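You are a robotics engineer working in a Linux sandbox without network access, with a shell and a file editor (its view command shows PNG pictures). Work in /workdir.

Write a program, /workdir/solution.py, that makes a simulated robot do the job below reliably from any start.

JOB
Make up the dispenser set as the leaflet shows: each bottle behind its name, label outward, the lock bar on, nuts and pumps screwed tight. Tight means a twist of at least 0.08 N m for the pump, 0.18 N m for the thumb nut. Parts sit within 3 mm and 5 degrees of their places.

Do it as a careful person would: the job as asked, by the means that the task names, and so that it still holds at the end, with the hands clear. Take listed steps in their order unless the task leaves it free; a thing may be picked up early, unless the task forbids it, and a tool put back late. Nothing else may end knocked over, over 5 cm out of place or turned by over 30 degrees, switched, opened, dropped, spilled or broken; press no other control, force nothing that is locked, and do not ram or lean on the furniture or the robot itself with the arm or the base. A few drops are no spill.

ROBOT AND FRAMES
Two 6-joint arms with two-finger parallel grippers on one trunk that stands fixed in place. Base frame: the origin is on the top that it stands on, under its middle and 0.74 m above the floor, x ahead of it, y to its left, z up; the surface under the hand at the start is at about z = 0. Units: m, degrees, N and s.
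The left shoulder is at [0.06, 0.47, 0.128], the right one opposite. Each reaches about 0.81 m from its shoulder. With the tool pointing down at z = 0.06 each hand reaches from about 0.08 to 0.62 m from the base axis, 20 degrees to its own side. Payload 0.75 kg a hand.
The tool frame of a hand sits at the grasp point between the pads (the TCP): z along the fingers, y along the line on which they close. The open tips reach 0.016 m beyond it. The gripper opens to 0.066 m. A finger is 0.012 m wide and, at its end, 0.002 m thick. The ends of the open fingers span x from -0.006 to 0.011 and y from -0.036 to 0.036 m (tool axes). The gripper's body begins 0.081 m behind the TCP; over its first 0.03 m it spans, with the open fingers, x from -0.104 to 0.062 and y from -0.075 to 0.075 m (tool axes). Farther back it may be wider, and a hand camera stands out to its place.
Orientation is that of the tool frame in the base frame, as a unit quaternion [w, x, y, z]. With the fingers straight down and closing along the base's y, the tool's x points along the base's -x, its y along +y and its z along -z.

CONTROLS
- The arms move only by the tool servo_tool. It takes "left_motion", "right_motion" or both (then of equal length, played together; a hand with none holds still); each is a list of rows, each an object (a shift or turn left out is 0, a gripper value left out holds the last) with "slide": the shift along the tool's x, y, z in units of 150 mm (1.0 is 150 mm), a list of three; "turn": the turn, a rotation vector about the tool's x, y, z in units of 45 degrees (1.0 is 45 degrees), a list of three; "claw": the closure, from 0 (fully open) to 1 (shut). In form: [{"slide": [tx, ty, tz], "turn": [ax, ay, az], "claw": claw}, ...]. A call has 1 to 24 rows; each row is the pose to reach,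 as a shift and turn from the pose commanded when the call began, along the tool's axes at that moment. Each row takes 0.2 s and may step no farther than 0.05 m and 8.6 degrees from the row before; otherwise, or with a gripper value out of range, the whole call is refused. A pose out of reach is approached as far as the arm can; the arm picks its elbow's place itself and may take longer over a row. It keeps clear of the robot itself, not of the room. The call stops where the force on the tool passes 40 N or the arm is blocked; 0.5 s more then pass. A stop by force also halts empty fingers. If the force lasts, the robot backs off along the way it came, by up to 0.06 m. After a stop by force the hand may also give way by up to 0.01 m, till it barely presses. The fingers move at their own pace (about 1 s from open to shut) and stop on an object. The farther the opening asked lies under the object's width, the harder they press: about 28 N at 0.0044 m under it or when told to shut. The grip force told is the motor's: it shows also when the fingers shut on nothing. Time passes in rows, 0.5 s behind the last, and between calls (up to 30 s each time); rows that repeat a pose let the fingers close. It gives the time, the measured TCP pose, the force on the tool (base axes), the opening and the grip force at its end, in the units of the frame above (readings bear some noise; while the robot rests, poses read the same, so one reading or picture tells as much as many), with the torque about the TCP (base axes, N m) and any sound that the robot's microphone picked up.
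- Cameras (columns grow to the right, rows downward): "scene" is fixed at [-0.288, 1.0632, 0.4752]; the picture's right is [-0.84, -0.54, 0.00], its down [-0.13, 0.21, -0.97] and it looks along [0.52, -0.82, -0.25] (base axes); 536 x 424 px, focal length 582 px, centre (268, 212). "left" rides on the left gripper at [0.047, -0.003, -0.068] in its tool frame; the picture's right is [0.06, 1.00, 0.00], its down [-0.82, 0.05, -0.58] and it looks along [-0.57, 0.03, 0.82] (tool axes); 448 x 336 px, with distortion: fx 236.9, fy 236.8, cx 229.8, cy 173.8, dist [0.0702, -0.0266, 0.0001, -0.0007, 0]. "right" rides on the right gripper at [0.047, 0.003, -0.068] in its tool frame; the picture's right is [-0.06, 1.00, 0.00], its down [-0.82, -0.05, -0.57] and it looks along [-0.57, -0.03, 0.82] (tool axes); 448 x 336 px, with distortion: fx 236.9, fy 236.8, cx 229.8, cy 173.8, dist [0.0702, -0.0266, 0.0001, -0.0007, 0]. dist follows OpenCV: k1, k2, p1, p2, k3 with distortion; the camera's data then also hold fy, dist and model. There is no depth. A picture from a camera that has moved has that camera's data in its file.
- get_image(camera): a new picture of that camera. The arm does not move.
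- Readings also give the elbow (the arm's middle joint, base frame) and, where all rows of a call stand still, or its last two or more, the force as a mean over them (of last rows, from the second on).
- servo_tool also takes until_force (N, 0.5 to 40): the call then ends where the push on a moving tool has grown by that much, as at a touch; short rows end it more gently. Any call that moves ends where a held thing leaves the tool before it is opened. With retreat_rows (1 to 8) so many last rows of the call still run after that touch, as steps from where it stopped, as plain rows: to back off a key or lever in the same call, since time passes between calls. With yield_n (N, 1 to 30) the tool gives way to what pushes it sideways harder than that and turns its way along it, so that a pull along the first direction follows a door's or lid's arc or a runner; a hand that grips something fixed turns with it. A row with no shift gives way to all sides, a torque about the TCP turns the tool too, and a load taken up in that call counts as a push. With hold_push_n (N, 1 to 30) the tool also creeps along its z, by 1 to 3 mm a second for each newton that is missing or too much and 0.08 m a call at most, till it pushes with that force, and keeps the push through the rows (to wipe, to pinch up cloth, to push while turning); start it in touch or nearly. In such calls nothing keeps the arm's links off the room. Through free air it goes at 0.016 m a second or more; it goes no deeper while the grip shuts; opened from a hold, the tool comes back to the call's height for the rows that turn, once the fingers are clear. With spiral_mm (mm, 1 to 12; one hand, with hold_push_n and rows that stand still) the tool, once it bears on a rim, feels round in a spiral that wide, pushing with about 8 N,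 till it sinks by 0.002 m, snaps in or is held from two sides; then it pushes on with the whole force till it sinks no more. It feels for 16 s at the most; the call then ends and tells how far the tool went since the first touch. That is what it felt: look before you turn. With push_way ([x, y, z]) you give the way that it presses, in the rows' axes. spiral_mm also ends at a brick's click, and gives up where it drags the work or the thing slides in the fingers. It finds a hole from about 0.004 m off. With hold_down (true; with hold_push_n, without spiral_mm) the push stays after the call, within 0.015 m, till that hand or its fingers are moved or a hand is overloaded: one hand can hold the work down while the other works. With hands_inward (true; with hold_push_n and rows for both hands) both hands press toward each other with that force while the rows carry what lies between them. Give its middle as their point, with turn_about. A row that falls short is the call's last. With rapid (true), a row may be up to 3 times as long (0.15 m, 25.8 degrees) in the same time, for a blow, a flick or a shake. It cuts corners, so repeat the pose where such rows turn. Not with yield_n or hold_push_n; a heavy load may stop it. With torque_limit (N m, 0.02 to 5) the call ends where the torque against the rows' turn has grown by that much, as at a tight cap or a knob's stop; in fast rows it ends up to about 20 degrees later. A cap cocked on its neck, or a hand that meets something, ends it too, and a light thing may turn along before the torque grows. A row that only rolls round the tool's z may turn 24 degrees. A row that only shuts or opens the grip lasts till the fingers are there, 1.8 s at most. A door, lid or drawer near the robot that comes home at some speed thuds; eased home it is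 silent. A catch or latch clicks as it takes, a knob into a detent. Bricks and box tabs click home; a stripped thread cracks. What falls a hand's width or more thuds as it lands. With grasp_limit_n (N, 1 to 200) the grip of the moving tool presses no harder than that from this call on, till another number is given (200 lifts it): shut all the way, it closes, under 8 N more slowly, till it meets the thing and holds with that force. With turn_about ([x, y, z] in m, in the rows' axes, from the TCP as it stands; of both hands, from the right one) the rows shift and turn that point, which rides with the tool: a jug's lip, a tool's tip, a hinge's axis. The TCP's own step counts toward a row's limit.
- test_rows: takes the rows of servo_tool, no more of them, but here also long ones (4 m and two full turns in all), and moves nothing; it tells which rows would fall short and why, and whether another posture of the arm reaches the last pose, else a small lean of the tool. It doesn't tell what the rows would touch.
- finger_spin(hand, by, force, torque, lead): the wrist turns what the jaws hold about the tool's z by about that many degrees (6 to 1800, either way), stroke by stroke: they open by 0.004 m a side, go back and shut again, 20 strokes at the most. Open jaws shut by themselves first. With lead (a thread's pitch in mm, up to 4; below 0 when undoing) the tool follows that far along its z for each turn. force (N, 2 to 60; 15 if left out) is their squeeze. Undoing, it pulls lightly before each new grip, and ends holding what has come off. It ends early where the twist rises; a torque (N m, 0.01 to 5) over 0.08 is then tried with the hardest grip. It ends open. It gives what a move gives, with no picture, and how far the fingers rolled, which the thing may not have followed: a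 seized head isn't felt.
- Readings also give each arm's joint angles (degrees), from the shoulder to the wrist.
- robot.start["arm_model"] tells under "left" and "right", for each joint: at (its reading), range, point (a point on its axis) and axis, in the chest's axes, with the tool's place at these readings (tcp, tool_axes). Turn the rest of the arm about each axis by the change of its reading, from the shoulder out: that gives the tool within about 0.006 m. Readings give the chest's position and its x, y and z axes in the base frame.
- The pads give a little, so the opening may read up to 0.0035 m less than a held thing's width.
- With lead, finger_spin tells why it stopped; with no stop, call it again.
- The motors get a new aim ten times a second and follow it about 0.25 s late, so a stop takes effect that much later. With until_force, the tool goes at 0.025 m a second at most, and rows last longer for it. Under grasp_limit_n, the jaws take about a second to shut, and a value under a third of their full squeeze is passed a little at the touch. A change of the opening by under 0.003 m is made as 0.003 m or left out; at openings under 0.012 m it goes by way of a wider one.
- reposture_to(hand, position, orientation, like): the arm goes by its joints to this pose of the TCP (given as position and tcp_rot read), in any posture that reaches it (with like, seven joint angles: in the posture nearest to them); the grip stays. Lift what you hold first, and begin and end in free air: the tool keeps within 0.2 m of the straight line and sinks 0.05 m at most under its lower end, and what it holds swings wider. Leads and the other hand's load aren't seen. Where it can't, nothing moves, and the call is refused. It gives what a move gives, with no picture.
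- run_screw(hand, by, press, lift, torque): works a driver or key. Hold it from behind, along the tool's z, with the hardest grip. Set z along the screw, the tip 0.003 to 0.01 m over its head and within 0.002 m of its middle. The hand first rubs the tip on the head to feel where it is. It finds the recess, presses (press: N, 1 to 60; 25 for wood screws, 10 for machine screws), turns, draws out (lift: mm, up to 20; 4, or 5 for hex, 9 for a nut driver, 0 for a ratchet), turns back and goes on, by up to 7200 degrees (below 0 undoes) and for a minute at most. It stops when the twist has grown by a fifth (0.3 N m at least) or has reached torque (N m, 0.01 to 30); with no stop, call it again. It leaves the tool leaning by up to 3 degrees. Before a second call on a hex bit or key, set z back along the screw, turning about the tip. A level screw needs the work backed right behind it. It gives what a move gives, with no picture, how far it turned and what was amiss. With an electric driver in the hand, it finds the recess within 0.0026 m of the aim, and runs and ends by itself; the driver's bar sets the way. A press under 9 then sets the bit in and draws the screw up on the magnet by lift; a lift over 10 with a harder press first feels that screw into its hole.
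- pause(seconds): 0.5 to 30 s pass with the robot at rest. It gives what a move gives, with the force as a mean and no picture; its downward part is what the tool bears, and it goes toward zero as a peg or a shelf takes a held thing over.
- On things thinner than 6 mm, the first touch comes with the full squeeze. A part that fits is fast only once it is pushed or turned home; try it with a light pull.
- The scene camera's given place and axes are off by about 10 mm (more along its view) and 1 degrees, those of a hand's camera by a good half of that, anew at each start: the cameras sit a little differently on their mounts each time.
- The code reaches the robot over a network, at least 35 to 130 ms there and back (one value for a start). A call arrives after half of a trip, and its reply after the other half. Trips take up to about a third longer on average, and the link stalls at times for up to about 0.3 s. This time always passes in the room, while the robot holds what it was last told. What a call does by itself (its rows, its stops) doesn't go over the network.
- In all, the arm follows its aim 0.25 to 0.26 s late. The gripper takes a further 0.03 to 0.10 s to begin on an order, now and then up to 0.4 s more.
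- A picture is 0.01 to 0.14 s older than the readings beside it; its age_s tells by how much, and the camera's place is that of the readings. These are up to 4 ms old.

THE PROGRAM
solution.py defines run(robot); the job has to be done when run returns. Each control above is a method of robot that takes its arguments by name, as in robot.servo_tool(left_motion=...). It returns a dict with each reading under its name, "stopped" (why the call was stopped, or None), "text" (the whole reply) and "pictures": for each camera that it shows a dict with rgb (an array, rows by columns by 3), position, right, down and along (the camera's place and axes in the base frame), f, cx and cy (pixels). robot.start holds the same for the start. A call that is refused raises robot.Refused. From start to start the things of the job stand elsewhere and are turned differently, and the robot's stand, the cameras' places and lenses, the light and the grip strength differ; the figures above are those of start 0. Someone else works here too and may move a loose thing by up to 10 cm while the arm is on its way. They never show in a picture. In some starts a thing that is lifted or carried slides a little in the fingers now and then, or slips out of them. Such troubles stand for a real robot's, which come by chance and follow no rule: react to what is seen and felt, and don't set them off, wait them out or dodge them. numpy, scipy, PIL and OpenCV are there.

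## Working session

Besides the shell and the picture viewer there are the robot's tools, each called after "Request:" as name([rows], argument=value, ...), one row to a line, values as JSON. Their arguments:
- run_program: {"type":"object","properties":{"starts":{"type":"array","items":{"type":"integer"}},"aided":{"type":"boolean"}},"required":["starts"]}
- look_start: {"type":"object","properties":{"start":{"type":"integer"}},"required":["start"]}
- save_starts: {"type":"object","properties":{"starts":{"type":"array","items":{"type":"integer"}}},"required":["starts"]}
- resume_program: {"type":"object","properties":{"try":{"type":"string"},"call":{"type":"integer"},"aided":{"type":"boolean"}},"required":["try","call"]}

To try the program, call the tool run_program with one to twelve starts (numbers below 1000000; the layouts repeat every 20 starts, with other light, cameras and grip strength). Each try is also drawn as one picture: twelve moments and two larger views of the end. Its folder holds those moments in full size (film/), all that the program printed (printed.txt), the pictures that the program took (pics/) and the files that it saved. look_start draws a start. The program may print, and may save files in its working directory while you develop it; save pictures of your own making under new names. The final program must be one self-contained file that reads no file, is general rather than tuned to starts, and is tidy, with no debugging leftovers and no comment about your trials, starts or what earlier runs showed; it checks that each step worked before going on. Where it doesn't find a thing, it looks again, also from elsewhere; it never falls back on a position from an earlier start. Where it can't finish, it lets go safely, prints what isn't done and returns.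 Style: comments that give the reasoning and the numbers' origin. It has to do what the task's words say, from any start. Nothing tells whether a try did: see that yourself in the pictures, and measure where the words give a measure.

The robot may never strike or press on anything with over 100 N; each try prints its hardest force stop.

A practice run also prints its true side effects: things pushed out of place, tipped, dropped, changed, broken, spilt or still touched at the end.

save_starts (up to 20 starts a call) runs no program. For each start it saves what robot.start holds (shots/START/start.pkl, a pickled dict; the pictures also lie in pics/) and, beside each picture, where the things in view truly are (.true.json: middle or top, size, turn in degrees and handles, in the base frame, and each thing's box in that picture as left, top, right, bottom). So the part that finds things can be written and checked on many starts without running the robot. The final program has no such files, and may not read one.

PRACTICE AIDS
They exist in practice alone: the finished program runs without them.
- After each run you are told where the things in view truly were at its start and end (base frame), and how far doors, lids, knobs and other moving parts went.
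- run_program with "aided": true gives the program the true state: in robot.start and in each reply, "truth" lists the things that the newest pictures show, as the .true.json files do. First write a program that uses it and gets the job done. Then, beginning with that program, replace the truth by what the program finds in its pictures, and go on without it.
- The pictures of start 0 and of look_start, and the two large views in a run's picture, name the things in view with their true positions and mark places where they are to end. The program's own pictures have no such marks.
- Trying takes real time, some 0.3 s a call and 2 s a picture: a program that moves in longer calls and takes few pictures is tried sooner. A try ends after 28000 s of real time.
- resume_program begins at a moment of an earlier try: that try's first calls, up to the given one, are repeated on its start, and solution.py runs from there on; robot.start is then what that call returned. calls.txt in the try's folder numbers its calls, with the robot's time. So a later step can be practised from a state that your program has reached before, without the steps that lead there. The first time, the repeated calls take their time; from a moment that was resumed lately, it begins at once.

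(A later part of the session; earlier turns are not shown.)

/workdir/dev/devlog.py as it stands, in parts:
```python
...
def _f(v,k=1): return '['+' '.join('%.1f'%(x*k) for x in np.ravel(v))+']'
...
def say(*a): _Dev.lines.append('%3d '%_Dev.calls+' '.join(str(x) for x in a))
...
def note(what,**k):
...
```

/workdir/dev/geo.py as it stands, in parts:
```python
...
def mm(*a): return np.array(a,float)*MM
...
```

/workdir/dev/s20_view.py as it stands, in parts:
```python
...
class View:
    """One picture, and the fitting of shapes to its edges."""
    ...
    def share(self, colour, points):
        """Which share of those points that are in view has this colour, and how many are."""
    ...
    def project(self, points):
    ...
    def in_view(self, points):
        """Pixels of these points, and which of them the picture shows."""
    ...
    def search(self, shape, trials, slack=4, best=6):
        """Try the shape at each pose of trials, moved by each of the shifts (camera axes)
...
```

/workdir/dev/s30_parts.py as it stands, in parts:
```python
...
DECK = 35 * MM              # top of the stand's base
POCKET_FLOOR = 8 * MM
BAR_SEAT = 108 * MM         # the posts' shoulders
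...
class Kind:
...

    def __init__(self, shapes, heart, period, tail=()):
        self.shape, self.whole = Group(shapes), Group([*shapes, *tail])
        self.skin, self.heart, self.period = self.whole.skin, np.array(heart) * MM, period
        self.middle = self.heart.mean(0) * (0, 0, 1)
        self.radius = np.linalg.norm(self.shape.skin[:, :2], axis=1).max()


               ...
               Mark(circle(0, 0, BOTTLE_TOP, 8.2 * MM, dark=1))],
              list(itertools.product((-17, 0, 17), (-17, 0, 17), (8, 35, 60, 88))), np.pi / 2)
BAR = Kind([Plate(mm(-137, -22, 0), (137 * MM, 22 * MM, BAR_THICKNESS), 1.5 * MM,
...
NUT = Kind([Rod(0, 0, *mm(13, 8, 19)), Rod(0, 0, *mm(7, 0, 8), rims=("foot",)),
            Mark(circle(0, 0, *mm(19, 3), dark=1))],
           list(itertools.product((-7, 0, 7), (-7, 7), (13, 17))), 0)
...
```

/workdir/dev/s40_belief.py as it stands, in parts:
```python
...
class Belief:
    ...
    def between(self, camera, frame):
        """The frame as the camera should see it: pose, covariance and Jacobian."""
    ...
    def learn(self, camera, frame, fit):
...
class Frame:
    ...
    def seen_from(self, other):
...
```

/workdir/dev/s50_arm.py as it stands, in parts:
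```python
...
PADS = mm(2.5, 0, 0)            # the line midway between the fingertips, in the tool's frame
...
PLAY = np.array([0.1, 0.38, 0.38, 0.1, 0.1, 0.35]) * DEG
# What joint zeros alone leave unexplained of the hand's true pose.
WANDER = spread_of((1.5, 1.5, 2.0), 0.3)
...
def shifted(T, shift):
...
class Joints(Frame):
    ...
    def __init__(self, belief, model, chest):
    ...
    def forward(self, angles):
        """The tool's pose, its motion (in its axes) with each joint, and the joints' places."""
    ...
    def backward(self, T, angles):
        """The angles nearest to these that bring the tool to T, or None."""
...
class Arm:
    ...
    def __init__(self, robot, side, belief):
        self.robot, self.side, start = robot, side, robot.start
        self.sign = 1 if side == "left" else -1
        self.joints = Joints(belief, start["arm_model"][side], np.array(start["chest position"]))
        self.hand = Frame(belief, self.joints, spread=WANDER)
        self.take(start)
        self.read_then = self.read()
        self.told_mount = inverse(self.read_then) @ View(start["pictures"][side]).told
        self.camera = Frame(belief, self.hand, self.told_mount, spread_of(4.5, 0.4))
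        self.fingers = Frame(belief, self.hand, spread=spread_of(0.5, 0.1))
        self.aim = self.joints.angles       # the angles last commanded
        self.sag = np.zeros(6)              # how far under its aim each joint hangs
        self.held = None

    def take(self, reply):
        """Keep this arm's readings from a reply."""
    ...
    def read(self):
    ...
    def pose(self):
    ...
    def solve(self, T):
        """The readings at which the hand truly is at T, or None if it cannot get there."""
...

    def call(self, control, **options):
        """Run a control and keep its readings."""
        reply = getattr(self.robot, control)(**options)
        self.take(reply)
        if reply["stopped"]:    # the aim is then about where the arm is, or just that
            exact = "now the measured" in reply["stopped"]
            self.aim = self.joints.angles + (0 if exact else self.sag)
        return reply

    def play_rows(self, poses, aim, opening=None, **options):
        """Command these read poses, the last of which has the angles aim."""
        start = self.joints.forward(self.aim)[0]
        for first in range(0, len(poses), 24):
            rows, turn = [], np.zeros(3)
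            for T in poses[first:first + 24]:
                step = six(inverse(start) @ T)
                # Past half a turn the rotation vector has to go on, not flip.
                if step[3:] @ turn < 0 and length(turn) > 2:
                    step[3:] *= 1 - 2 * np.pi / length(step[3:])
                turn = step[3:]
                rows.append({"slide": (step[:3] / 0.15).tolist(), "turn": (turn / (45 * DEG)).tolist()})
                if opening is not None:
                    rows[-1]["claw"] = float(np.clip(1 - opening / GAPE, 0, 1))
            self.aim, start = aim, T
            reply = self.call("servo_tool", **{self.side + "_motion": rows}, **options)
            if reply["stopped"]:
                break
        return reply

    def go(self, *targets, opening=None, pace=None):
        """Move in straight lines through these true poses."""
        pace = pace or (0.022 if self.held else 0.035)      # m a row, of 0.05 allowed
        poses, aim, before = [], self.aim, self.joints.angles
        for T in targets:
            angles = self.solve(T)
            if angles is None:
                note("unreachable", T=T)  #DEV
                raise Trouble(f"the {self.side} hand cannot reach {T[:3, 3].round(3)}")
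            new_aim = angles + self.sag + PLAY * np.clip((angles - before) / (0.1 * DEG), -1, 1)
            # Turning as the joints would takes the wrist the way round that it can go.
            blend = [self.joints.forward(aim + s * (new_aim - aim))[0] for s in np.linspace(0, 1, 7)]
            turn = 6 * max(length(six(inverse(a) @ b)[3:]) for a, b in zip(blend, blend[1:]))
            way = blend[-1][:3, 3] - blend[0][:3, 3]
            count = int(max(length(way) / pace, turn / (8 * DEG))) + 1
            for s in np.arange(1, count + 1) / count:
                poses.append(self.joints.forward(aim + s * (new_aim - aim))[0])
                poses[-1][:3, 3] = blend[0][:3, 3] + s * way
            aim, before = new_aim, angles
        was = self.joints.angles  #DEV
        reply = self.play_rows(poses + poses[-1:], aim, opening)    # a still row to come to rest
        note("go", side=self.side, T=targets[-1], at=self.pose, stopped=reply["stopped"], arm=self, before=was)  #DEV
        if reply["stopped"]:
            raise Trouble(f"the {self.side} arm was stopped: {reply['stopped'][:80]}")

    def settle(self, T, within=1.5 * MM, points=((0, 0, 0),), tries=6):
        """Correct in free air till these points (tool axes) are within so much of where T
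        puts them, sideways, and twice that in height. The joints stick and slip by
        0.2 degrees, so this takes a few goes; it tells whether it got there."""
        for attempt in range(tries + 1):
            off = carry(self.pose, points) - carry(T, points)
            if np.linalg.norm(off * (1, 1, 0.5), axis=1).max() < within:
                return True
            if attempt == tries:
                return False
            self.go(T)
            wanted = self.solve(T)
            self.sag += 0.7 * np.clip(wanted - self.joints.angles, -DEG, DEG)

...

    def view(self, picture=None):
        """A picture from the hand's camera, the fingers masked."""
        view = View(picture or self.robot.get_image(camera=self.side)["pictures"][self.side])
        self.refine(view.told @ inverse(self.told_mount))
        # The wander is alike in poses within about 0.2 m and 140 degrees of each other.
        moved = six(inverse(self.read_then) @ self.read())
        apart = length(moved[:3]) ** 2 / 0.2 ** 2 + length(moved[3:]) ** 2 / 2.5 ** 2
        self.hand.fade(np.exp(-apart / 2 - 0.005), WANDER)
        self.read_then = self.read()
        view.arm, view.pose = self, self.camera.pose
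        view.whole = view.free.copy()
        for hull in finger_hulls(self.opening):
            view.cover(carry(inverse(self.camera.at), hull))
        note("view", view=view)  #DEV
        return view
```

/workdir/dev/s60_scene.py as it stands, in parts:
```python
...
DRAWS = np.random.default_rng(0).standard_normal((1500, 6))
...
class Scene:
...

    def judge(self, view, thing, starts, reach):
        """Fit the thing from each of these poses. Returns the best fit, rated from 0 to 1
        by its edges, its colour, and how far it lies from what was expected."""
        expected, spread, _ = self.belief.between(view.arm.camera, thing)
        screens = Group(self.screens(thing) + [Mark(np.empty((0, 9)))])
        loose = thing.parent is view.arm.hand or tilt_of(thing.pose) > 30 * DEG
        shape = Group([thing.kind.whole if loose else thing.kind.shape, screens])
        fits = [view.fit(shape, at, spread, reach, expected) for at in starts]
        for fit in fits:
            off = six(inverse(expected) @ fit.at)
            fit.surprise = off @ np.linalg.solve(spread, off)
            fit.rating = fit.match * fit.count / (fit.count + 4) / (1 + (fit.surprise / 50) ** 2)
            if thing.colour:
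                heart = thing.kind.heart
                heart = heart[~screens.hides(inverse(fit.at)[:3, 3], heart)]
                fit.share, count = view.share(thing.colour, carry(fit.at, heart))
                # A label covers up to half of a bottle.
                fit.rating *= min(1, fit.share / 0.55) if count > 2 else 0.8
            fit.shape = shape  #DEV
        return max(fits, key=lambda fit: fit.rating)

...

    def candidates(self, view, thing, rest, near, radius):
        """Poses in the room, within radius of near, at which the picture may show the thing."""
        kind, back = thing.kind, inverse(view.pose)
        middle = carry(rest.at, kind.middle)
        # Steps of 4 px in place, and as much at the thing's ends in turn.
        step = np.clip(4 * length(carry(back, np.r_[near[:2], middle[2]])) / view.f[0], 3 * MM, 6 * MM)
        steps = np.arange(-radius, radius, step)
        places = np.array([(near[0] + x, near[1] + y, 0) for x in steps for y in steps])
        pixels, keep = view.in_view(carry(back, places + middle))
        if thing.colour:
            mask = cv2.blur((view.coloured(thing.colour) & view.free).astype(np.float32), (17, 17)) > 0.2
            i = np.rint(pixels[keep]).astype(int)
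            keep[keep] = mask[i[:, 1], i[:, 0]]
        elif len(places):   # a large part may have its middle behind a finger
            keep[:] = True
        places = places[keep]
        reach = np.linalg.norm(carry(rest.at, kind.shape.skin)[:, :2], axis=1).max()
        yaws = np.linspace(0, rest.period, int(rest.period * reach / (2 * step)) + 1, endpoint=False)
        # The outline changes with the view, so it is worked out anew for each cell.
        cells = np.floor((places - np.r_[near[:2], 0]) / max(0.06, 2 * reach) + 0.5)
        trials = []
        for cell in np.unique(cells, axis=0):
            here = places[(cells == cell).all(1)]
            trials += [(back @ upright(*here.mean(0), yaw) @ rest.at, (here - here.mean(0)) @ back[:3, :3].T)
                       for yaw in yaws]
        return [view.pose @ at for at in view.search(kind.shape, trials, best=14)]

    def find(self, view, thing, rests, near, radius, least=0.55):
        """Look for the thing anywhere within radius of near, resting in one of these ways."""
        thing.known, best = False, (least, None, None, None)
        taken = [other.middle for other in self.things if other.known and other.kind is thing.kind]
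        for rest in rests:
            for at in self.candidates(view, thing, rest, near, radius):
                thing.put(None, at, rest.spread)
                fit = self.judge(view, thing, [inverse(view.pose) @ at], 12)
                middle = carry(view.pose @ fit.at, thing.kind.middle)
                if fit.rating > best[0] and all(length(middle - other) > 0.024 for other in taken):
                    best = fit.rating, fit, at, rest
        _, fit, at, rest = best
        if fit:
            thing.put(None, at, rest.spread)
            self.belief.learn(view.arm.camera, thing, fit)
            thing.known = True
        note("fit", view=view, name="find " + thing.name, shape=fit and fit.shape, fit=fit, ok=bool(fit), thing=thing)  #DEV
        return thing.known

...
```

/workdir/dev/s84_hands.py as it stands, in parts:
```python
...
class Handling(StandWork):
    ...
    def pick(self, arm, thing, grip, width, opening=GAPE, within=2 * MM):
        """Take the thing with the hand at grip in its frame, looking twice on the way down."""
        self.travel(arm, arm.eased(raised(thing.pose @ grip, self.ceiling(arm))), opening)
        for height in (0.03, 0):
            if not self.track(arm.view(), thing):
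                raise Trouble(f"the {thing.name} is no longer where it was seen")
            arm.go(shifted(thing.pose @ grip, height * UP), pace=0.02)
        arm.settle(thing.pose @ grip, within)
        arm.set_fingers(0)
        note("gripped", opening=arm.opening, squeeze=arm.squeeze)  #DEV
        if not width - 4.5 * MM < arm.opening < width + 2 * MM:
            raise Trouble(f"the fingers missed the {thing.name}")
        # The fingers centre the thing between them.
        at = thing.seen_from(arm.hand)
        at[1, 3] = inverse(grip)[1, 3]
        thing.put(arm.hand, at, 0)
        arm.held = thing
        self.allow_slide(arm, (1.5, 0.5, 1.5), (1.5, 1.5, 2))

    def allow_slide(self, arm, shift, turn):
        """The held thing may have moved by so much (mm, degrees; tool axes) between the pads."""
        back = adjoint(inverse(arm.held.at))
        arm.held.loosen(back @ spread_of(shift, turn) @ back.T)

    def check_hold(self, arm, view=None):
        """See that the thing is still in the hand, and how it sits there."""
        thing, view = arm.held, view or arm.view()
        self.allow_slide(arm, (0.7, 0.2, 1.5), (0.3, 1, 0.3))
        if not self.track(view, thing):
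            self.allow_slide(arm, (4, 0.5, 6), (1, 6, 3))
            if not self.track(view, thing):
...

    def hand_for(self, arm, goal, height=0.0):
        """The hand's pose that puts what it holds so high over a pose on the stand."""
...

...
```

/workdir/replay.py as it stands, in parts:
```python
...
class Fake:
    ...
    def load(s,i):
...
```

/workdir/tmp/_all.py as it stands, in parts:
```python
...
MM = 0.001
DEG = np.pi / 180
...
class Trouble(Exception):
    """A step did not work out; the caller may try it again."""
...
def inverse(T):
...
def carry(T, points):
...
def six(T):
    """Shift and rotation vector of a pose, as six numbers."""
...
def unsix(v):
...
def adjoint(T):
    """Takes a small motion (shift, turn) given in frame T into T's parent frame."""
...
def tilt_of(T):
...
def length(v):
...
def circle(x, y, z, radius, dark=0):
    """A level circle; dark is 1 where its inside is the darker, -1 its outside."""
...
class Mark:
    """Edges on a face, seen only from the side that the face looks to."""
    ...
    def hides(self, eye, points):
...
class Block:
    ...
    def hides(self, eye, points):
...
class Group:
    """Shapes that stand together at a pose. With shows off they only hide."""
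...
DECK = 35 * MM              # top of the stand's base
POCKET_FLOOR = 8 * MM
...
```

```bash
cd /workdir && cat > tmp/i2.py <<'E'
import sys; sys.path.insert(0,'dev'); sys.path.insert(0,'.')
from geo import *
from replay import Fake
d='012_start9'; F=Fake(f'runs/{d}'); log=pickle.load(open(f'runs/{d}/log.pkl','rb'))['log']; ims=[]
for c in (44,59):
    e=[e for e in log if e['call']==c and e['name']=='stand'][0]
    v=View(F.load(c)['pictures']['left']); s=4
    im=cv2.resize(((v.rgb[:150,:,::-1]/255.)**.6*255).astype(np.uint8),None,fx=s,fy=s,interpolation=cv2.INTER_CUBIC)
    for z,col in((8,(0,0,255)),(15,(0,255,0)),(22,(255,0,0)),(35,(0,255,255))):
        for k in(-1,0,1):
            for i,j in itertools.product((-1,1),repeat=2):
                p=v.project(carry(e['at'],mm(k*66+i*24.8,j*24.8,z))); cv2.circle(im,tuple(np.rint((p+.5)*s-.5).astype(int)),2,col,-1)
    ims.append(im)
cv2.imwrite('tmp/m.png',np.vstack(ims)[:,:1500])
E
python3 tmp/i2.py; python3 -c "
import json;print(json.load(open('/workdir/shots/9/pics/000_scene.true.json')))" | cut -c1-900
```

```text
{'time_s': 0.0, 'things': [{'name': 'dispenser stand', 'centre': [0.37, 0.033, 0.064], 'size': [0.274, 0.08, 0.128], 'yaw': -177.0, 'tilt': 0, 'foot_top_z': [0.0, 0.128], 'box': [189, 201, 365, 307]}, {'name': 'shampoo bottle', 'centre': [0.343, 0.361, 0.068], 'size': [0.048, 0.048, 0.123], 'yaw': -100.0, 'tilt': 0, 'foot_top_z': [0.006, 0.129], 'box': [143, 295, 206, 414]}, {'name': 'conditioner bottle', 'centre': [0.441, 0.343, 0.068], 'size': [0.048, 0.048, 0.123], 'yaw': -100.0, 'tilt': 0, 'foot_top_z': [0.006, 0.129], 'box': [83, 274, 144, 383]}, {'name': 'body wash bottle', 'centre': [0.244, 0.379, 0.068], 'size': [0.048, 0.048, 0.123], 'yaw': -100.0, 'tilt': 0, 'foot_top_z': [0.006, 0.129], 'box':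 [215, 321, 280, 424]}, {'name': 'lock bar', 'centre': [0.375, -0.118, 0.024], 'size': [0.274, 0.044, 0.008], 'yaw': -6.0, 'tilt': 0, 'foot_top_z': [0.02, 0.028], 'box': [238, 223, 382, 2
```

View /workdir/tmp/m.png

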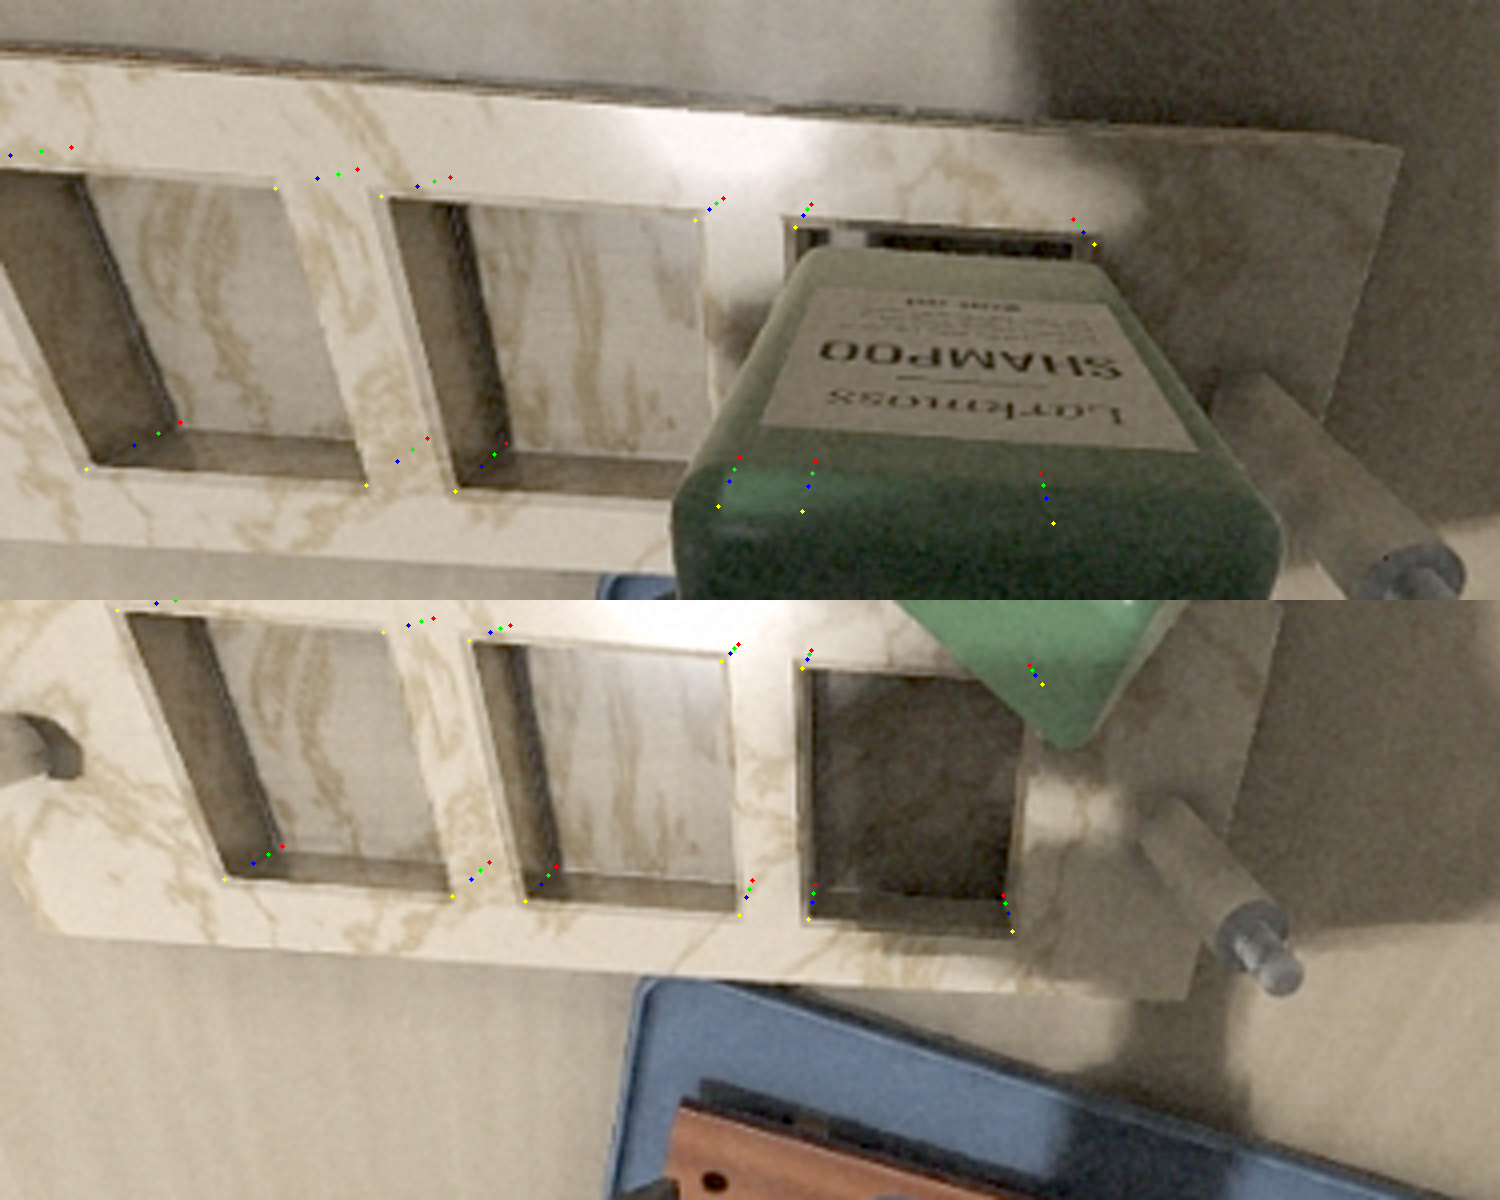

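```bash
cd /workdir && python3 tmp/vm.py runs/013_start9 2 1.8
```

```text
(no output)
```

View /workdir/tmp/m.png

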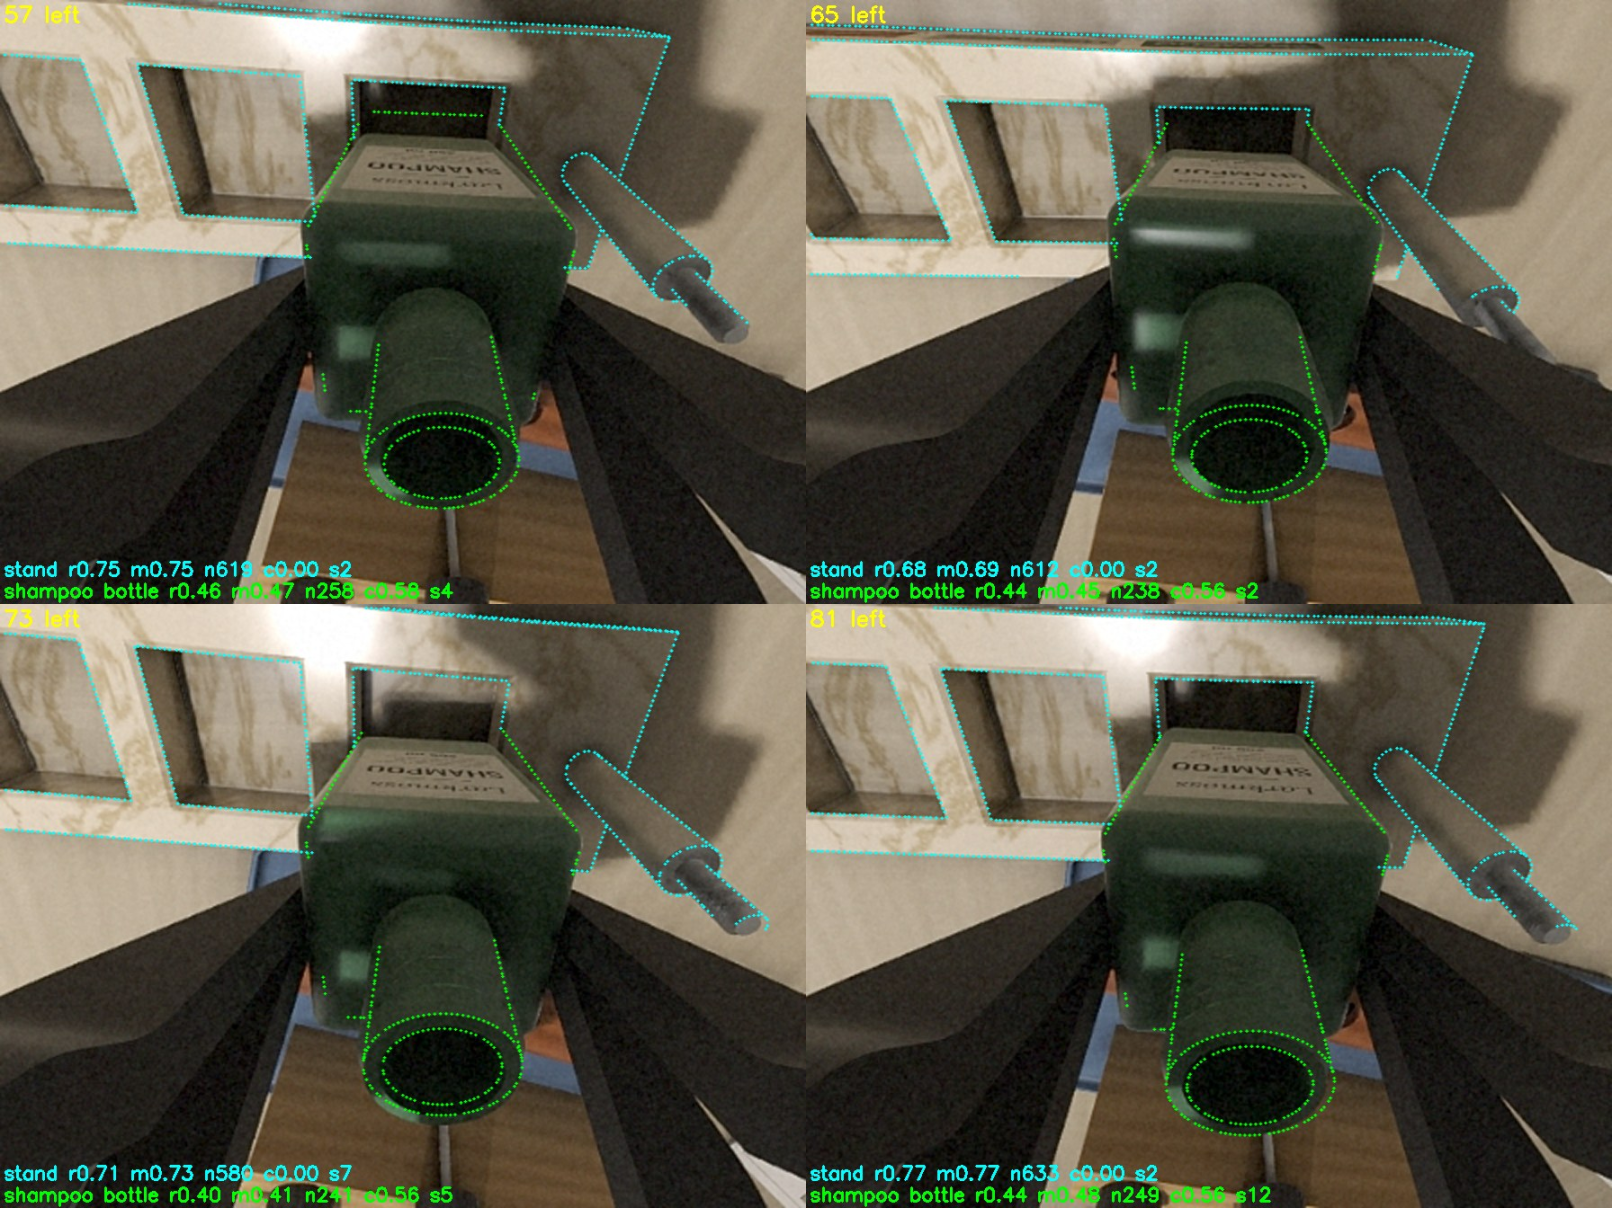

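```bash
cd /workdir && cat > dev/e2.py <<'E'
def resume(job):
    arm=job.left; b=arm.held; goal=b.goal; depth=DECK-POCKET_FLOOR
    arm.go(job.hand_for(arm,goal,depth+0.045),pace=0.006)
    def step(d,n,still=1):
        for i in range(n):
            T=shifted(arm.joints.forward(arm.aim)[0],d); aim=arm.joints.backward(T,arm.aim); was=arm.joints.angles
            r=arm.play_rows([T]*(1+still),aim)
            say(_f(d,1000),_f(b.seen_from(job.stand)[:3,3],1000),'lag',' '.join('%5.2f'%x for x in (arm.aim-arm.joints.angles)/DEG),'mv',' '.join('%5.2f'%x for x in (arm.joints.angles-was)/DEG))
    R=job.stand.pose[:3,:3]
    step(mm(0,0,-1.5),16)
    step(R@mm(.5,0,0),10); step(R@mm(-.5,0,0),12)
    step(mm(0,0,0),3,3)
E
python3 build.py dev/e2.py 012_start9 51
```

```text
1573 lines
```

Request:
resume_program(try="012_start9", call=51)

```text
start 9: the program ran to its end; ended at 123 s after 42 calls; force stops 0; side effects: soap shampoo is still touched; picture: runs/014_start9/film.png
truly, at the start (base frame, m): dispenser stand middle [0.37, 0.033, 0.064], turned -177.0 degrees; shampoo bottle middle [0.343, 0.361, 0.068], turned -100.0 degrees; conditioner bottle middle [0.441, 0.343, 0.068], turned -100.0 degrees; body wash bottle middle [0.244, 0.379, 0.068], turned -100.0 degrees; lock bar middle [0.375, -0.118, 0.024], turned -6.0 degrees; pump middle [0.275, -0.198, 0.074], turned -96.0 degrees; pump middle [0.347, -0.188, 0.074], turned -63.0 degrees; pump middle [0.444, -0.215, 0.074], turned -96.0 degrees; thumb nut middle [0.377, 0.268, 0.016], turned -10.0 degrees; blue bottle tray middle [0.337, 0.326, 0.007], turned -100.0 degrees; blue pump tray middle [0.371, -0.162, 0.047], turned -96.0 degrees; dispenser leaflet middle [0.689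, -0.02, 0.133], turned -88.0 degrees
truly, at the end (base frame, m): dispenser stand middle [0.224, -0.003, 0.064], turned -170.0 degrees; shampoo bottle middle [0.289, 0.005, 0.121], turned -171.0 degrees; conditioner bottle middle [0.441, 0.343, 0.068], turned -100.0 degrees; body wash bottle middle [0.244, 0.379, 0.068], turned -100.0 degrees; lock bar middle [0.375, -0.118, 0.024], turned -6.0 degrees; pump middle [0.275, -0.198, 0.074], turned -96.0 degrees; pump middle [0.347, -0.188, 0.074], turned -63.0 degrees; pump middle [0.444, -0.215, 0.074], turned -96.0 degrees; thumb nut middle [0.377, 0.268, 0.016], turned -10.0 degrees; blue pump tray middle [0.371, -0.162, 0.047], turned -96.0 degrees; blue bottle tray middle [0.337, 0.326, 0.007], turned -100.0 degrees; dispenser leaflet middle [0.689, -0.02, 0.133], turned -88.0 degrees
```

```bash
cd /workdir && cut -c1-200 runs/014_start9/dev.txt | head -43
```

```text
 52 l go [288.0 6.1 173.0] hd -80 lean 1 off [-0.1 -0.2 0.4] [-0.6 -0.2 -0.2] F [-3.0 5.5 -5.5] lag [0.0 -0.6 -0.8 0.3 0.2 0.3] mv [0.0 -0.0 -7.7 -0.0 7.3 -0.0] 
 53 [0.0 0.0 -1.5] [-66.2 1.4 80.8] lag  0.00 -0.64 -0.43  0.37 -0.00  0.30 mv  0.01 -0.06  0.05 -0.04 -0.09  0.00
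 54 [0.0 0.0 -1.5] [-66.8 3.4 80.8] lag -0.00 -0.76  0.07  0.37 -0.01  0.28 mv  0.00  0.06 -0.11 -0.01 -0.32 -0.01
 55 [0.0 0.0 -1.5] [-66.5 3.0 78.1] lag  0.00 -0.76 -0.17  0.33  0.12  0.13 mv -0.01 -0.06  0.62  0.03 -0.46  0.11
 56 [0.0 0.0 -1.5] [-67.4 1.8 75.1] lag -0.02 -0.81 -0.35  0.62  0.13  0.22 mv  0.03  0.00  0.55 -0.29 -0.33 -0.11
 57 [0.0 0.0 -1.5] [-67.6 1.7 75.2] lag  0.00 -0.86  0.04  0.61 -0.22  0.21 mv -0.02  0.00 -0.03  0.00  0.02 -0.02
 58 [0.0 0.0 -1.5] [-67.6 1.9 73.7] lag -0.01 -0.92  0.14  0.62 -0.25  0.11 mv  0.01  0.01  0.27 -0.01 -0.28  0.06
 59 [0.0 0.0 -1.5] [-67.8 2.3 73.3] lag -0.03 -0.90  0.33  0.65 -0.35  0.08 mv  0.02 -0.05  0.17 -0.04 -0.22 -0.00
 60 [0.0 0.0 -1.5] [-67.8 2.6 71.9] lag -0.03 -1.00  0.52  0.65 -0.44  0.07 mv  0.01  0.06  0.17 -0.00 -0.23 -0.01
 61 [0.0 0.0 -1.5] [-68.1 3.1 69.5] lag  0.01 -0.93  0.22  0.59 -0.07  0.13 mv -0.05 -0.10  0.64  0.07 -0.68 -0.09
 62 [0.0 0.0 -1.5] [-67.4 2.5 66.3] lag  0.00 -1.00  0.01  0.51  0.00 -0.03 mv  0.01  0.03  0.56  0.07 -0.38  0.13
 63 [0.0 0.0 -1.5] [-67.5 2.7 66.0] lag  0.00 -1.09  0.39  0.51 -0.29 -0.06 mv  0.00  0.06 -0.04 -0.00 -0.02 -0.00
 64 [0.0 0.0 -1.5] [-67.6 3.0 64.9] lag -0.02 -1.02  0.35  0.55 -0.21 -0.08 mv  0.02 -0.10  0.38 -0.04 -0.39 -0.01
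 65 [0.0 0.0 -1.5] [-67.4 2.9 63.2] lag -0.01 -1.15  0.54  0.51 -0.37 -0.09 mv -0.01  0.11  0.14  0.04 -0.14 -0.02
 66 [0.0 0.0 -1.5] [-67.5 3.0 60.9] lag -0.00 -1.19  0.44  0.51 -0.24 -0.07 mv -0.00  0.01  0.42 -0.00 -0.43 -0.04
 67 [0.0 0.0 -1.5] [-67.6 3.5 59.4] lag -0.03 -1.16  0.40  0.54 -0.11 -0.18 mv  0.03 -0.05  0.37 -0.04 -0.43  0.08
 68 [0.0 0.0 -1.5] [-67.2 1.5 55.5] lag -0.00 -1.09 -0.17  0.54  0.03 -0.13 mv -0.03 -0.08  0.89  0.01 -0.44 -0.08
 69 [-0.5 -0.1 -0.0] [-67.1 1.3 55.5] lag  0.04 -1.10 -0.16  0.53  0.02 -0.08 mv  0.00 -0.04  0.06 -0.00 -0.03  0.00
 70 [-0.5 -0.1 -0.0] [-67.0 1.3 55.5] lag  0.09 -1.13 -0.11  0.53 -0.00 -0.04 mv  0.01 -0.01  0.02  0.00 -0.01  0.01
 71 [-0.5 -0.1 -0.0] [-66.9 1.3 55.5] lag  0.13 -1.16 -0.06  0.53 -0.03 -0.00 mv  0.01 -0.01  0.02  0.00 -0.01  0.01
 72 [-0.5 -0.1 -0.0] [-66.8 1.3 55.6] lag  0.17 -1.19  0.01  0.53 -0.07  0.04 mv  0.01 -0.01  0.00  0.00  0.01  0.01
 73 [-0.5 -0.1 -0.0] [-65.7 1.9 55.8] lag  0.09 -1.30  0.24  0.53 -0.19  0.03 mv  0.14  0.07 -0.15 -0.00  0.08  0.06
 74 [-0.5 -0.1 -0.0] [-65.5 0.6 53.4] lag  0.15 -1.32 -0.19  0.56 -0.00  0.11 mv -0.01 -0.02  0.50 -0.03 -0.22 -0.04
 75 [-0.5 -0.1 -0.0] [-65.3 0.5 53.5] lag  0.18 -1.34 -0.14  0.56 -0.04  0.14 mv  0.02 -0.03  0.02  0.00 -0.00  0.02
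 76 [-0.5 -0.1 -0.0] [-65.2 0.5 53.6] lag  0.22 -1.37 -0.07  0.56 -0.08  0.18 mv  0.01 -0.01  0.00  0.00  0.01  0.01
 77 [-0.5 -0.1 -0.0] [-64.1 0.5 53.9] lag  0.16 -1.32 -0.09  0.56 -0.11  0.28 mv  0.12 -0.08  0.09  0.00 -0.01 -0.04
 78 [-0.5 -0.1 -0.0] [-64.1 0.6 53.9] lag  0.21 -1.39  0.02  0.56 -0.16  0.32 mv  0.01  0.02 -0.04  0.00  0.02  0.01
 79 [0.5 0.1 0.0] [-64.0 0.6 54.0] lag  0.14 -1.34 -0.05  0.56 -0.14  0.26 mv  0.01 -0.01  0.00  0.00  0.01  0.01
 80 [0.5 0.1 0.0] [-63.9 0.6 54.2] lag  0.08 -1.28 -0.10  0.56 -0.13  0.20 mv  0.01 -0.01 -0.02  0.00  0.03  0.01
 81 [0.5 0.1 0.0] [-63.8 0.5 54.4] lag  0.02 -1.20 -0.20  0.56 -0.11  0.14 mv  0.00 -0.04  0.02  0.00  0.01  0.01
 82 [0.5 0.1 0.0] [-63.7 0.9 54.9] lag -0.05 -1.26 -0.01  0.56 -0.24  0.06 mv  0.02  0.10 -0.26  0.00  0.16  0.03
 83 [0.5 0.1 0.0] [-63.6 0.8 55.1] lag -0.11 -1.18 -0.10  0.56 -0.21  0.00 mv  0.00 -0.04  0.02  0.00  0.01  0.01
 84 [0.5 0.1 0.0] [-63.6 0.8 55.3] lag -0.16 -1.14 -0.14  0.56 -0.22 -0.05 mv  0.00  0.00 -0.04  0.00  0.04  0.00
 85 [0.5 0.1 0.0] [-63.6 0.4 55.3] lag -0.21 -1.01 -0.35  0.56 -0.12 -0.09 mv -0.01 -0.08  0.14 -0.00 -0.06 -0.01
 86 [0.5 0.1 0.0] [-63.9 1.5 57.7] lag -0.24 -0.94 -0.02  0.54 -0.27 -0.15 mv -0.02 -0.03 -0.40  0.03  0.18  0.01
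 87 [0.5 0.1 0.0] [-64.0 1.6 57.9] lag -0.29 -0.93  0.01  0.54 -0.30 -0.20 mv -0.00  0.04 -0.10  0.00  0.07  0.00
 88 [0.5 0.1 0.0] [-64.1 1.7 58.0] lag -0.34 -0.90 -0.03  0.54 -0.29 -0.24 mv -0.01  0.01 -0.04  0.00  0.03 -0.01
 89 [0.5 0.1 0.0] [-64.2 1.8 58.1] lag -0.38 -0.90 -0.02  0.54 -0.30 -0.29 mv -0.00  0.04 -0.08  0.00  0.05 -0.00
 90 [0.5 0.1 0.0] [-64.6 1.8 58.1] lag -0.41 -0.74 -0.28  0.58 -0.08 -0.31 mv -0.02 -0.11  0.19 -0.04 -0.18 -0.04
 91 [0.0 0.0 0.0] [-64.7 1.9 58.2] lag -0.41 -0.78 -0.20  0.58 -0.13 -0.30 mv -0.00  0.04 -0.08  0.00  0.05 -0.00
 92 [0.0 0.0 0.0] [-64.8 1.9 58.4] lag -0.40 -0.79 -0.13  0.58 -0.18 -0.30 mv -0.01  0.01 -0.06  0.00  0.05 -0.01
 93 [0.0 0.0 0.0] [-64.9 2.0 58.5] lag -0.39 -0.83 -0.05  0.58 -0.22 -0.30 mv -0.00  0.04 -0.08  0.00  0.05 -0.00
 93 left zeros [1.9 0.3 -0.4 -4.4 -0.5 4.8] mount [5.1 -4.1 1.5] sag [-0.1 -1.6 0.5 0.6 -0.8 -0.2]
```

```bash
cd /workdir && python3 - <<'E'
s=open('dev/s30_parts.py').read()
s=s.replace("POCKET_FLOOR = 8 * MM","POCKET_FLOOR = 10 * MM")
s=s.replace('''    def __init__(self, shapes, heart, period, tail=()):
        self.shape, self.whole = Group(shapes), Group([*shapes, *tail])
''','''    def __init__(self, shapes, heart, period, tail=(), weight=0.0):
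        self.shape, self.whole, self.weight = Group(shapes), Group([*shapes, *tail]), weight
''')
s=s.replace("(8, 35, 60, 88))), np.pi / 2)","(8, 35, 60, 88))), np.pi / 2, weight=2.3)")
open('dev/s30_parts.py','w').write(s)

s=open('dev/s50_arm.py').read()
s=s.replace('''# What joint zeros alone''','''# How far each joint gives under a load, per N m.
GIVE = np.array([0, 1.0, 0.5, 1.5, 1.5, 0]) * DEG
# What joint zeros alone''')
a=s.index("    def call(self, control"); b=s.index("    def play_rows(")
s=s[:a]+'''    def hanging(self, angles):
        """How far the aim has to lie beyond these angles for the joints to rest at them."""
        T, J, _ = self.joints.forward(angles)
        return self.sag + GIVE * (self.held.kind.weight if self.held else 0) * (T[2, :3] @ J[:3])

    def call(self, control, **options):
        """Run a control and keep its readings. Rows count from the commanded pose, and
        after a stop or a row that fell short that is no longer known."""
        reply = getattr(self.robot, control)(**options)
        self.take(reply)
        reply["halted"] = reply["stopped"] or next((key for key in reply if "out of reach" in key), None)
        if reply["halted"] or control == "finger_spin" or "hold_push_n" in options:
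            self.aim, self.adrift = self.joints.angles + self.hanging(self.joints.angles), True
        return reply

    def relax(self):
        """Take the strain off the arm by aiming, in absolute terms, at where it is."""
        aim = self.joints.angles + self.hanging(self.joints.angles)
        T = self.joints.forward(aim)[0]
        x, y, z, w = Rotation.from_matrix(T[:3, :3]).as_quat().tolist()
        try:
            if not self.call("reposture_to", hand=self.side, position=T[:3, 3].tolist(), orientation=[w, x, y, z],
                             like=np.insert(aim / DEG, 2, 0).tolist())["halted"]:
                self.aim, self.adrift = aim, False
        except self.robot.Refused:
            a = self.joints.forward(self.aim)[0]
            self.play_rows([a @ unsix(s * six(inverse(a) @ T)) for s in (0.25, 0.5, 0.75, 1)], aim)

'''+s[b:]
s=s.replace('''            if reply["stopped"]:
                break
        return reply''','''            if reply["halted"]:
                break
        return reply''')
s=s.replace('''        pace = pace or (0.022 if self.held else 0.035)      # m a row, of 0.05 allowed
''','''        pace = pace or (0.022 if self.held else 0.035)      # m a row, of 0.05 allowed
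        if self.adrift:
            self.relax()
        # What has been learnt of the sag holds only nearby.
        self.sag *= np.exp(-length(targets[-1][:3, 3] - self.pose[:3, 3]) / 0.5)
''')
s=s.replace("new_aim = angles + self.sag + PLAY","new_aim = angles + self.hanging(angles) + PLAY")
s=s.replace('''stopped=reply["stopped"], arm=self''','''stopped=reply["halted"], arm=self''')
s=s.replace('''        if reply["stopped"]:
            raise Trouble(f"the {self.side} arm was stopped: {reply['stopped'][:80]}")''','''        if reply["halted"]:
            raise Trouble(f"the {self.side} arm was stopped: {reply['halted'][:80]}")''')
a=s.index("    def settle("); b=s.index("    def view(")
s=s[:a]+'''    def settle(self, T, within=1.5 * MM, points=((0, 0, 0),), tries=6, height=2.5 * MM):
        """Correct in free air till these points (tool axes) are within so much of where T
        puts them, sideways and in height. The joints stick and slip by 0.2 degrees,
        so this takes a few goes; it tells whether it got there."""
        for attempt in range(tries + 1):
            off = carry(self.pose, points) - carry(T, points)
            if np.linalg.norm(off[:, :2], axis=1).max() < within and abs(off[:, 2].mean()) < height:
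                return True
            if attempt == tries:
                return False
            self.go(T)
            self.sag += 0.6 * np.clip(self.solve(T) - self.joints.angles, -DEG, DEG)

    def set_fingers(self, opening):
        """Open or shut the fingers, and wait for them."""
        self.play_rows([self.joints.forward(self.aim)[0]], self.aim, opening)

'''+s[b:]
s=s.replace('''        self.sag = np.zeros(6)              # how far under its aim each joint hangs
''','''        self.adrift = False                 # whether those are only guessed
        self.sag = np.zeros(6)              # how far from its aim each joint rests, load aside
''')
open('dev/s50_arm.py','w').write(s)

s=open('dev/s60_scene.py').read()
a=s.index("    def judge("); b=s.index("    def candidates(")
s=s[:a]+'''    def judge(self, view, thing, starts, reach, colour=None):
        """Fit the thing from each of these poses. Returns the best fit, rated from 0 to 1
        by its edges, how far it lies from what was expected, and its colour if asked."""
        expected, spread, _ = self.belief.between(view.arm.camera, thing)
        screens = Group(self.screens(thing) + [Mark(np.empty((0, 9)))])
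        loose = thing.parent is view.arm.hand or tilt_of(thing.pose) > 30 * DEG
        shape = Group([thing.kind.whole if loose else thing.kind.shape, screens])
        fits = [view.fit(shape, at, spread, reach, expected) for at in starts]
        for fit in fits:
            off = six(inverse(expected) @ fit.at)
            fit.surprise = off @ np.linalg.solve(spread, off)
            fit.rating = fit.match * fit.count / (fit.count + 4) / (1 + (fit.surprise / 50) ** 2)
            if colour:
                heart = thing.kind.heart
                heart = heart[~screens.hides(inverse(fit.at)[:3, 3], heart)]
                fit.share, count = view.share(colour, carry(fit.at, heart))
                # A label covers up to half of a bottle.
                fit.rating *= min(1, fit.share / 0.55) if count > 2 else 0.8
            fit.shape = shape  #DEV
        return max(fits, key=lambda fit: fit.rating)

    def refit(self, view, thing):
        """The best fit of the thing among the poses that it is likely to have."""
        expected, spread, _ = self.belief.between(view.arm.camera, thing)
        skin = thing.kind.shape.skin
        skin = skin[view.in_view(carry(expected, skin))[1]]
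        starts = [expected]
        if len(skin) >= 10:
            # The factor is taken from the last row up, so that a turn brings its shift along.
            root = np.linalg.cholesky(spread[::-1, ::-1])[::-1, ::-1]
            skin = skin[::len(skin) // 8]
            blur = np.array([view.project(carry(expected @ unsix(root @ d), skin)) for d in DRAWS[:20]]).std(0).max()
            if blur > 2.5:      # px; the fit alone might then settle on the wrong edges
                shifts = 1.4 * DRAWS[:int(min(25 * blur ** 2, 1500)), :3] @ (expected[:3, :3] @ root[:3, :3]).T
                turned = [expected @ unsix(1.2 * root[:, 3:] @ d[3:]) for d in DRAWS[:3 if thing.kind is NUT else 16]]
                starts += view.search(thing.kind.shape, [(at, shifts) for at in turned], best=4)
        return self.judge(view, thing, starts, 10)

    def track(self, view, thing, least=0.5, fit=None):
        """Look for the thing where it should be, and learn from what is seen."""
        fit = fit or self.refit(view, thing)
        note("fit", view=view, name=thing.name, shape=fit.shape, fit=fit, ok=fit.rating > least, thing=thing)  #DEV
        if fit.rating > least:
            self.belief.learn(view.arm.camera, thing, fit)
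        return fit.rating > least

'''+s[b:]
s=s.replace("[inverse(view.pose) @ at], 12)","[inverse(view.pose) @ at], 12, thing.colour)")
open('dev/s60_scene.py','w').write(s)

s=open('dev/s84_hands.py').read()
a=s.index("    def check_hold("); b=s.index("    def hand_for(")
s=s[:a]+'''    def check_hold(self, arm):
        """A picture, from which is learnt how the thing sits in the hand by now."""
        thing, view = arm.held, arm.view()
        if arm.opening < arm.grasp - 4 * MM:
            raise Trouble(f"the {thing.name} has slipped out of the fingers")
        self.allow_slide(arm, (0.2, 0.1, 0.3), 0.2)
        fit, steady = self.refit(view, thing), self.belief.cov.copy()
        self.allow_slide(arm, (3, 0.3, 4), (0.7, 6, 1.5))
        slid = self.refit(view, thing)
        note("hold", steady=fit.rating, slid=slid.rating)  #DEV
        if slid.rating > fit.rating + 0.04:
            fit = slid
        else:
            self.belief.cov = steady
        self.track(view, thing, 0.35, fit)
        return view

'''+s[b:]
s=s.replace('''        back = adjoint(inverse(arm.held.at))
''','''        back = adjoint(inverse(arm.held.at) @ pose(PADS + mm(0, 0, 14)))
''')
s=s.replace("        arm.held = thing\n","        arm.held, arm.grasp = thing, arm.opening\n")
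open('dev/s84_hands.py','w').write(s)
E
cat > dev/e3.py <<'E'
def resume(job):
    arm=job.left; b=arm.held; goal=b.goal=shifted(b.goal,mm(0,0,2)); depth=DECK-POCKET_FLOOR
    arm.adrift=False; arm.grasp=arm.opening; arm.sag[:]=0
    at=lambda: _f(b.seen_from(job.stand)[:3,3],1000)+_f(six(inverse(goal)@b.seen_from(job.stand))[3:]/DEG)
    for off in ((0,0),(0,0),(0,-1.5),(1.5,0),(-1.5,0),(0,1.5),(0,-3),(3,0),(-3,0),(0,3),(2,2),(-2,-2)):
        g=shifted(goal,mm(*off,0))
        arm.go(job.hand_for(arm,g,depth+0.004),pace=0.006)
        job.track(job.check_hold(arm),job.stand)
        ok=arm.settle(job.hand_for(arm,g,depth+0.004),0.8*MM,carry(b.at,[(0,0,0)]),6)
        say('PECK before',off,ok,at())
        arm.go(job.hand_for(arm,g,depth-0.003),pace=0.002); a1=at()
        arm.go(job.hand_for(arm,g,depth-0.008),pace=0.002); a2=at()
        job.track(job.check_hold(arm),job.stand)
        say('PECK   after',a1,a2,'seen',at(),_f(arm.sag/DEG))
E
python3 build.py dev/e3.py 012_start9 46
```

```text
1604 lines
```

Request:
resume_program(try="012_start9", call=46)

```text
start 9: the program ran to its end; ended at 201 s after 109 calls; force stops 0; side effects: soap shampoo is still touched; picture: runs/015_start9/film.png
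truly, at the start (base frame, m): dispenser stand middle [0.37, 0.033, 0.064], turned -177.0 degrees; shampoo bottle middle [0.343, 0.361, 0.068], turned -100.0 degrees; conditioner bottle middle [0.441, 0.343, 0.068], turned -100.0 degrees; body wash bottle middle [0.244, 0.379, 0.068], turned -100.0 degrees; lock bar middle [0.375, -0.118, 0.024], turned -6.0 degrees; pump middle [0.275, -0.198, 0.074], turned -96.0 degrees; pump middle [0.347, -0.188, 0.074], turned -63.0 degrees; pump middle [0.444, -0.215, 0.074], turned -96.0 degrees; thumb nut middle [0.377, 0.268, 0.016], turned -10.0 degrees; blue bottle tray middle [0.337, 0.326, 0.007], turned -100.0 degrees; blue pump tray middle [0.371, -0.162, 0.047], turned -96.0 degrees; dispenser leaflet middle [0.689, -0.02, 0.133], turned -88.0 degrees
truly, at the end (base frame, m): dispenser stand middle [0.224, -0.004, 0.064], turned -170.0 degrees; shampoo bottle middle [0.292, 0.007, 0.098], turned -170.0 degrees; conditioner bottle middle [0.441, 0.343, 0.068], turned -100.0 degrees; body wash bottle middle [0.244, 0.379, 0.068], turned -100.0 degrees; lock bar middle [0.375, -0.118, 0.024], turned -6.0 degrees; pump middle [0.275, -0.198, 0.074], turned -96.0 degrees; pump middle [0.347, -0.188, 0.074], turned -63.0 degrees; pump middle [0.444, -0.215, 0.074], turned -96.0 degrees; thumb nut middle [0.377, 0.268, 0.016], turned -10.0 degrees; blue pump tray middle [0.371, -0.162, 0.047], turned -96.0 degrees; blue bottle tray middle [0.337, 0.326, 0.007], turned -100.0 degrees; dispenser leaflet middle [0.689, -0.02, 0.133], turned -88.0 degrees
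```

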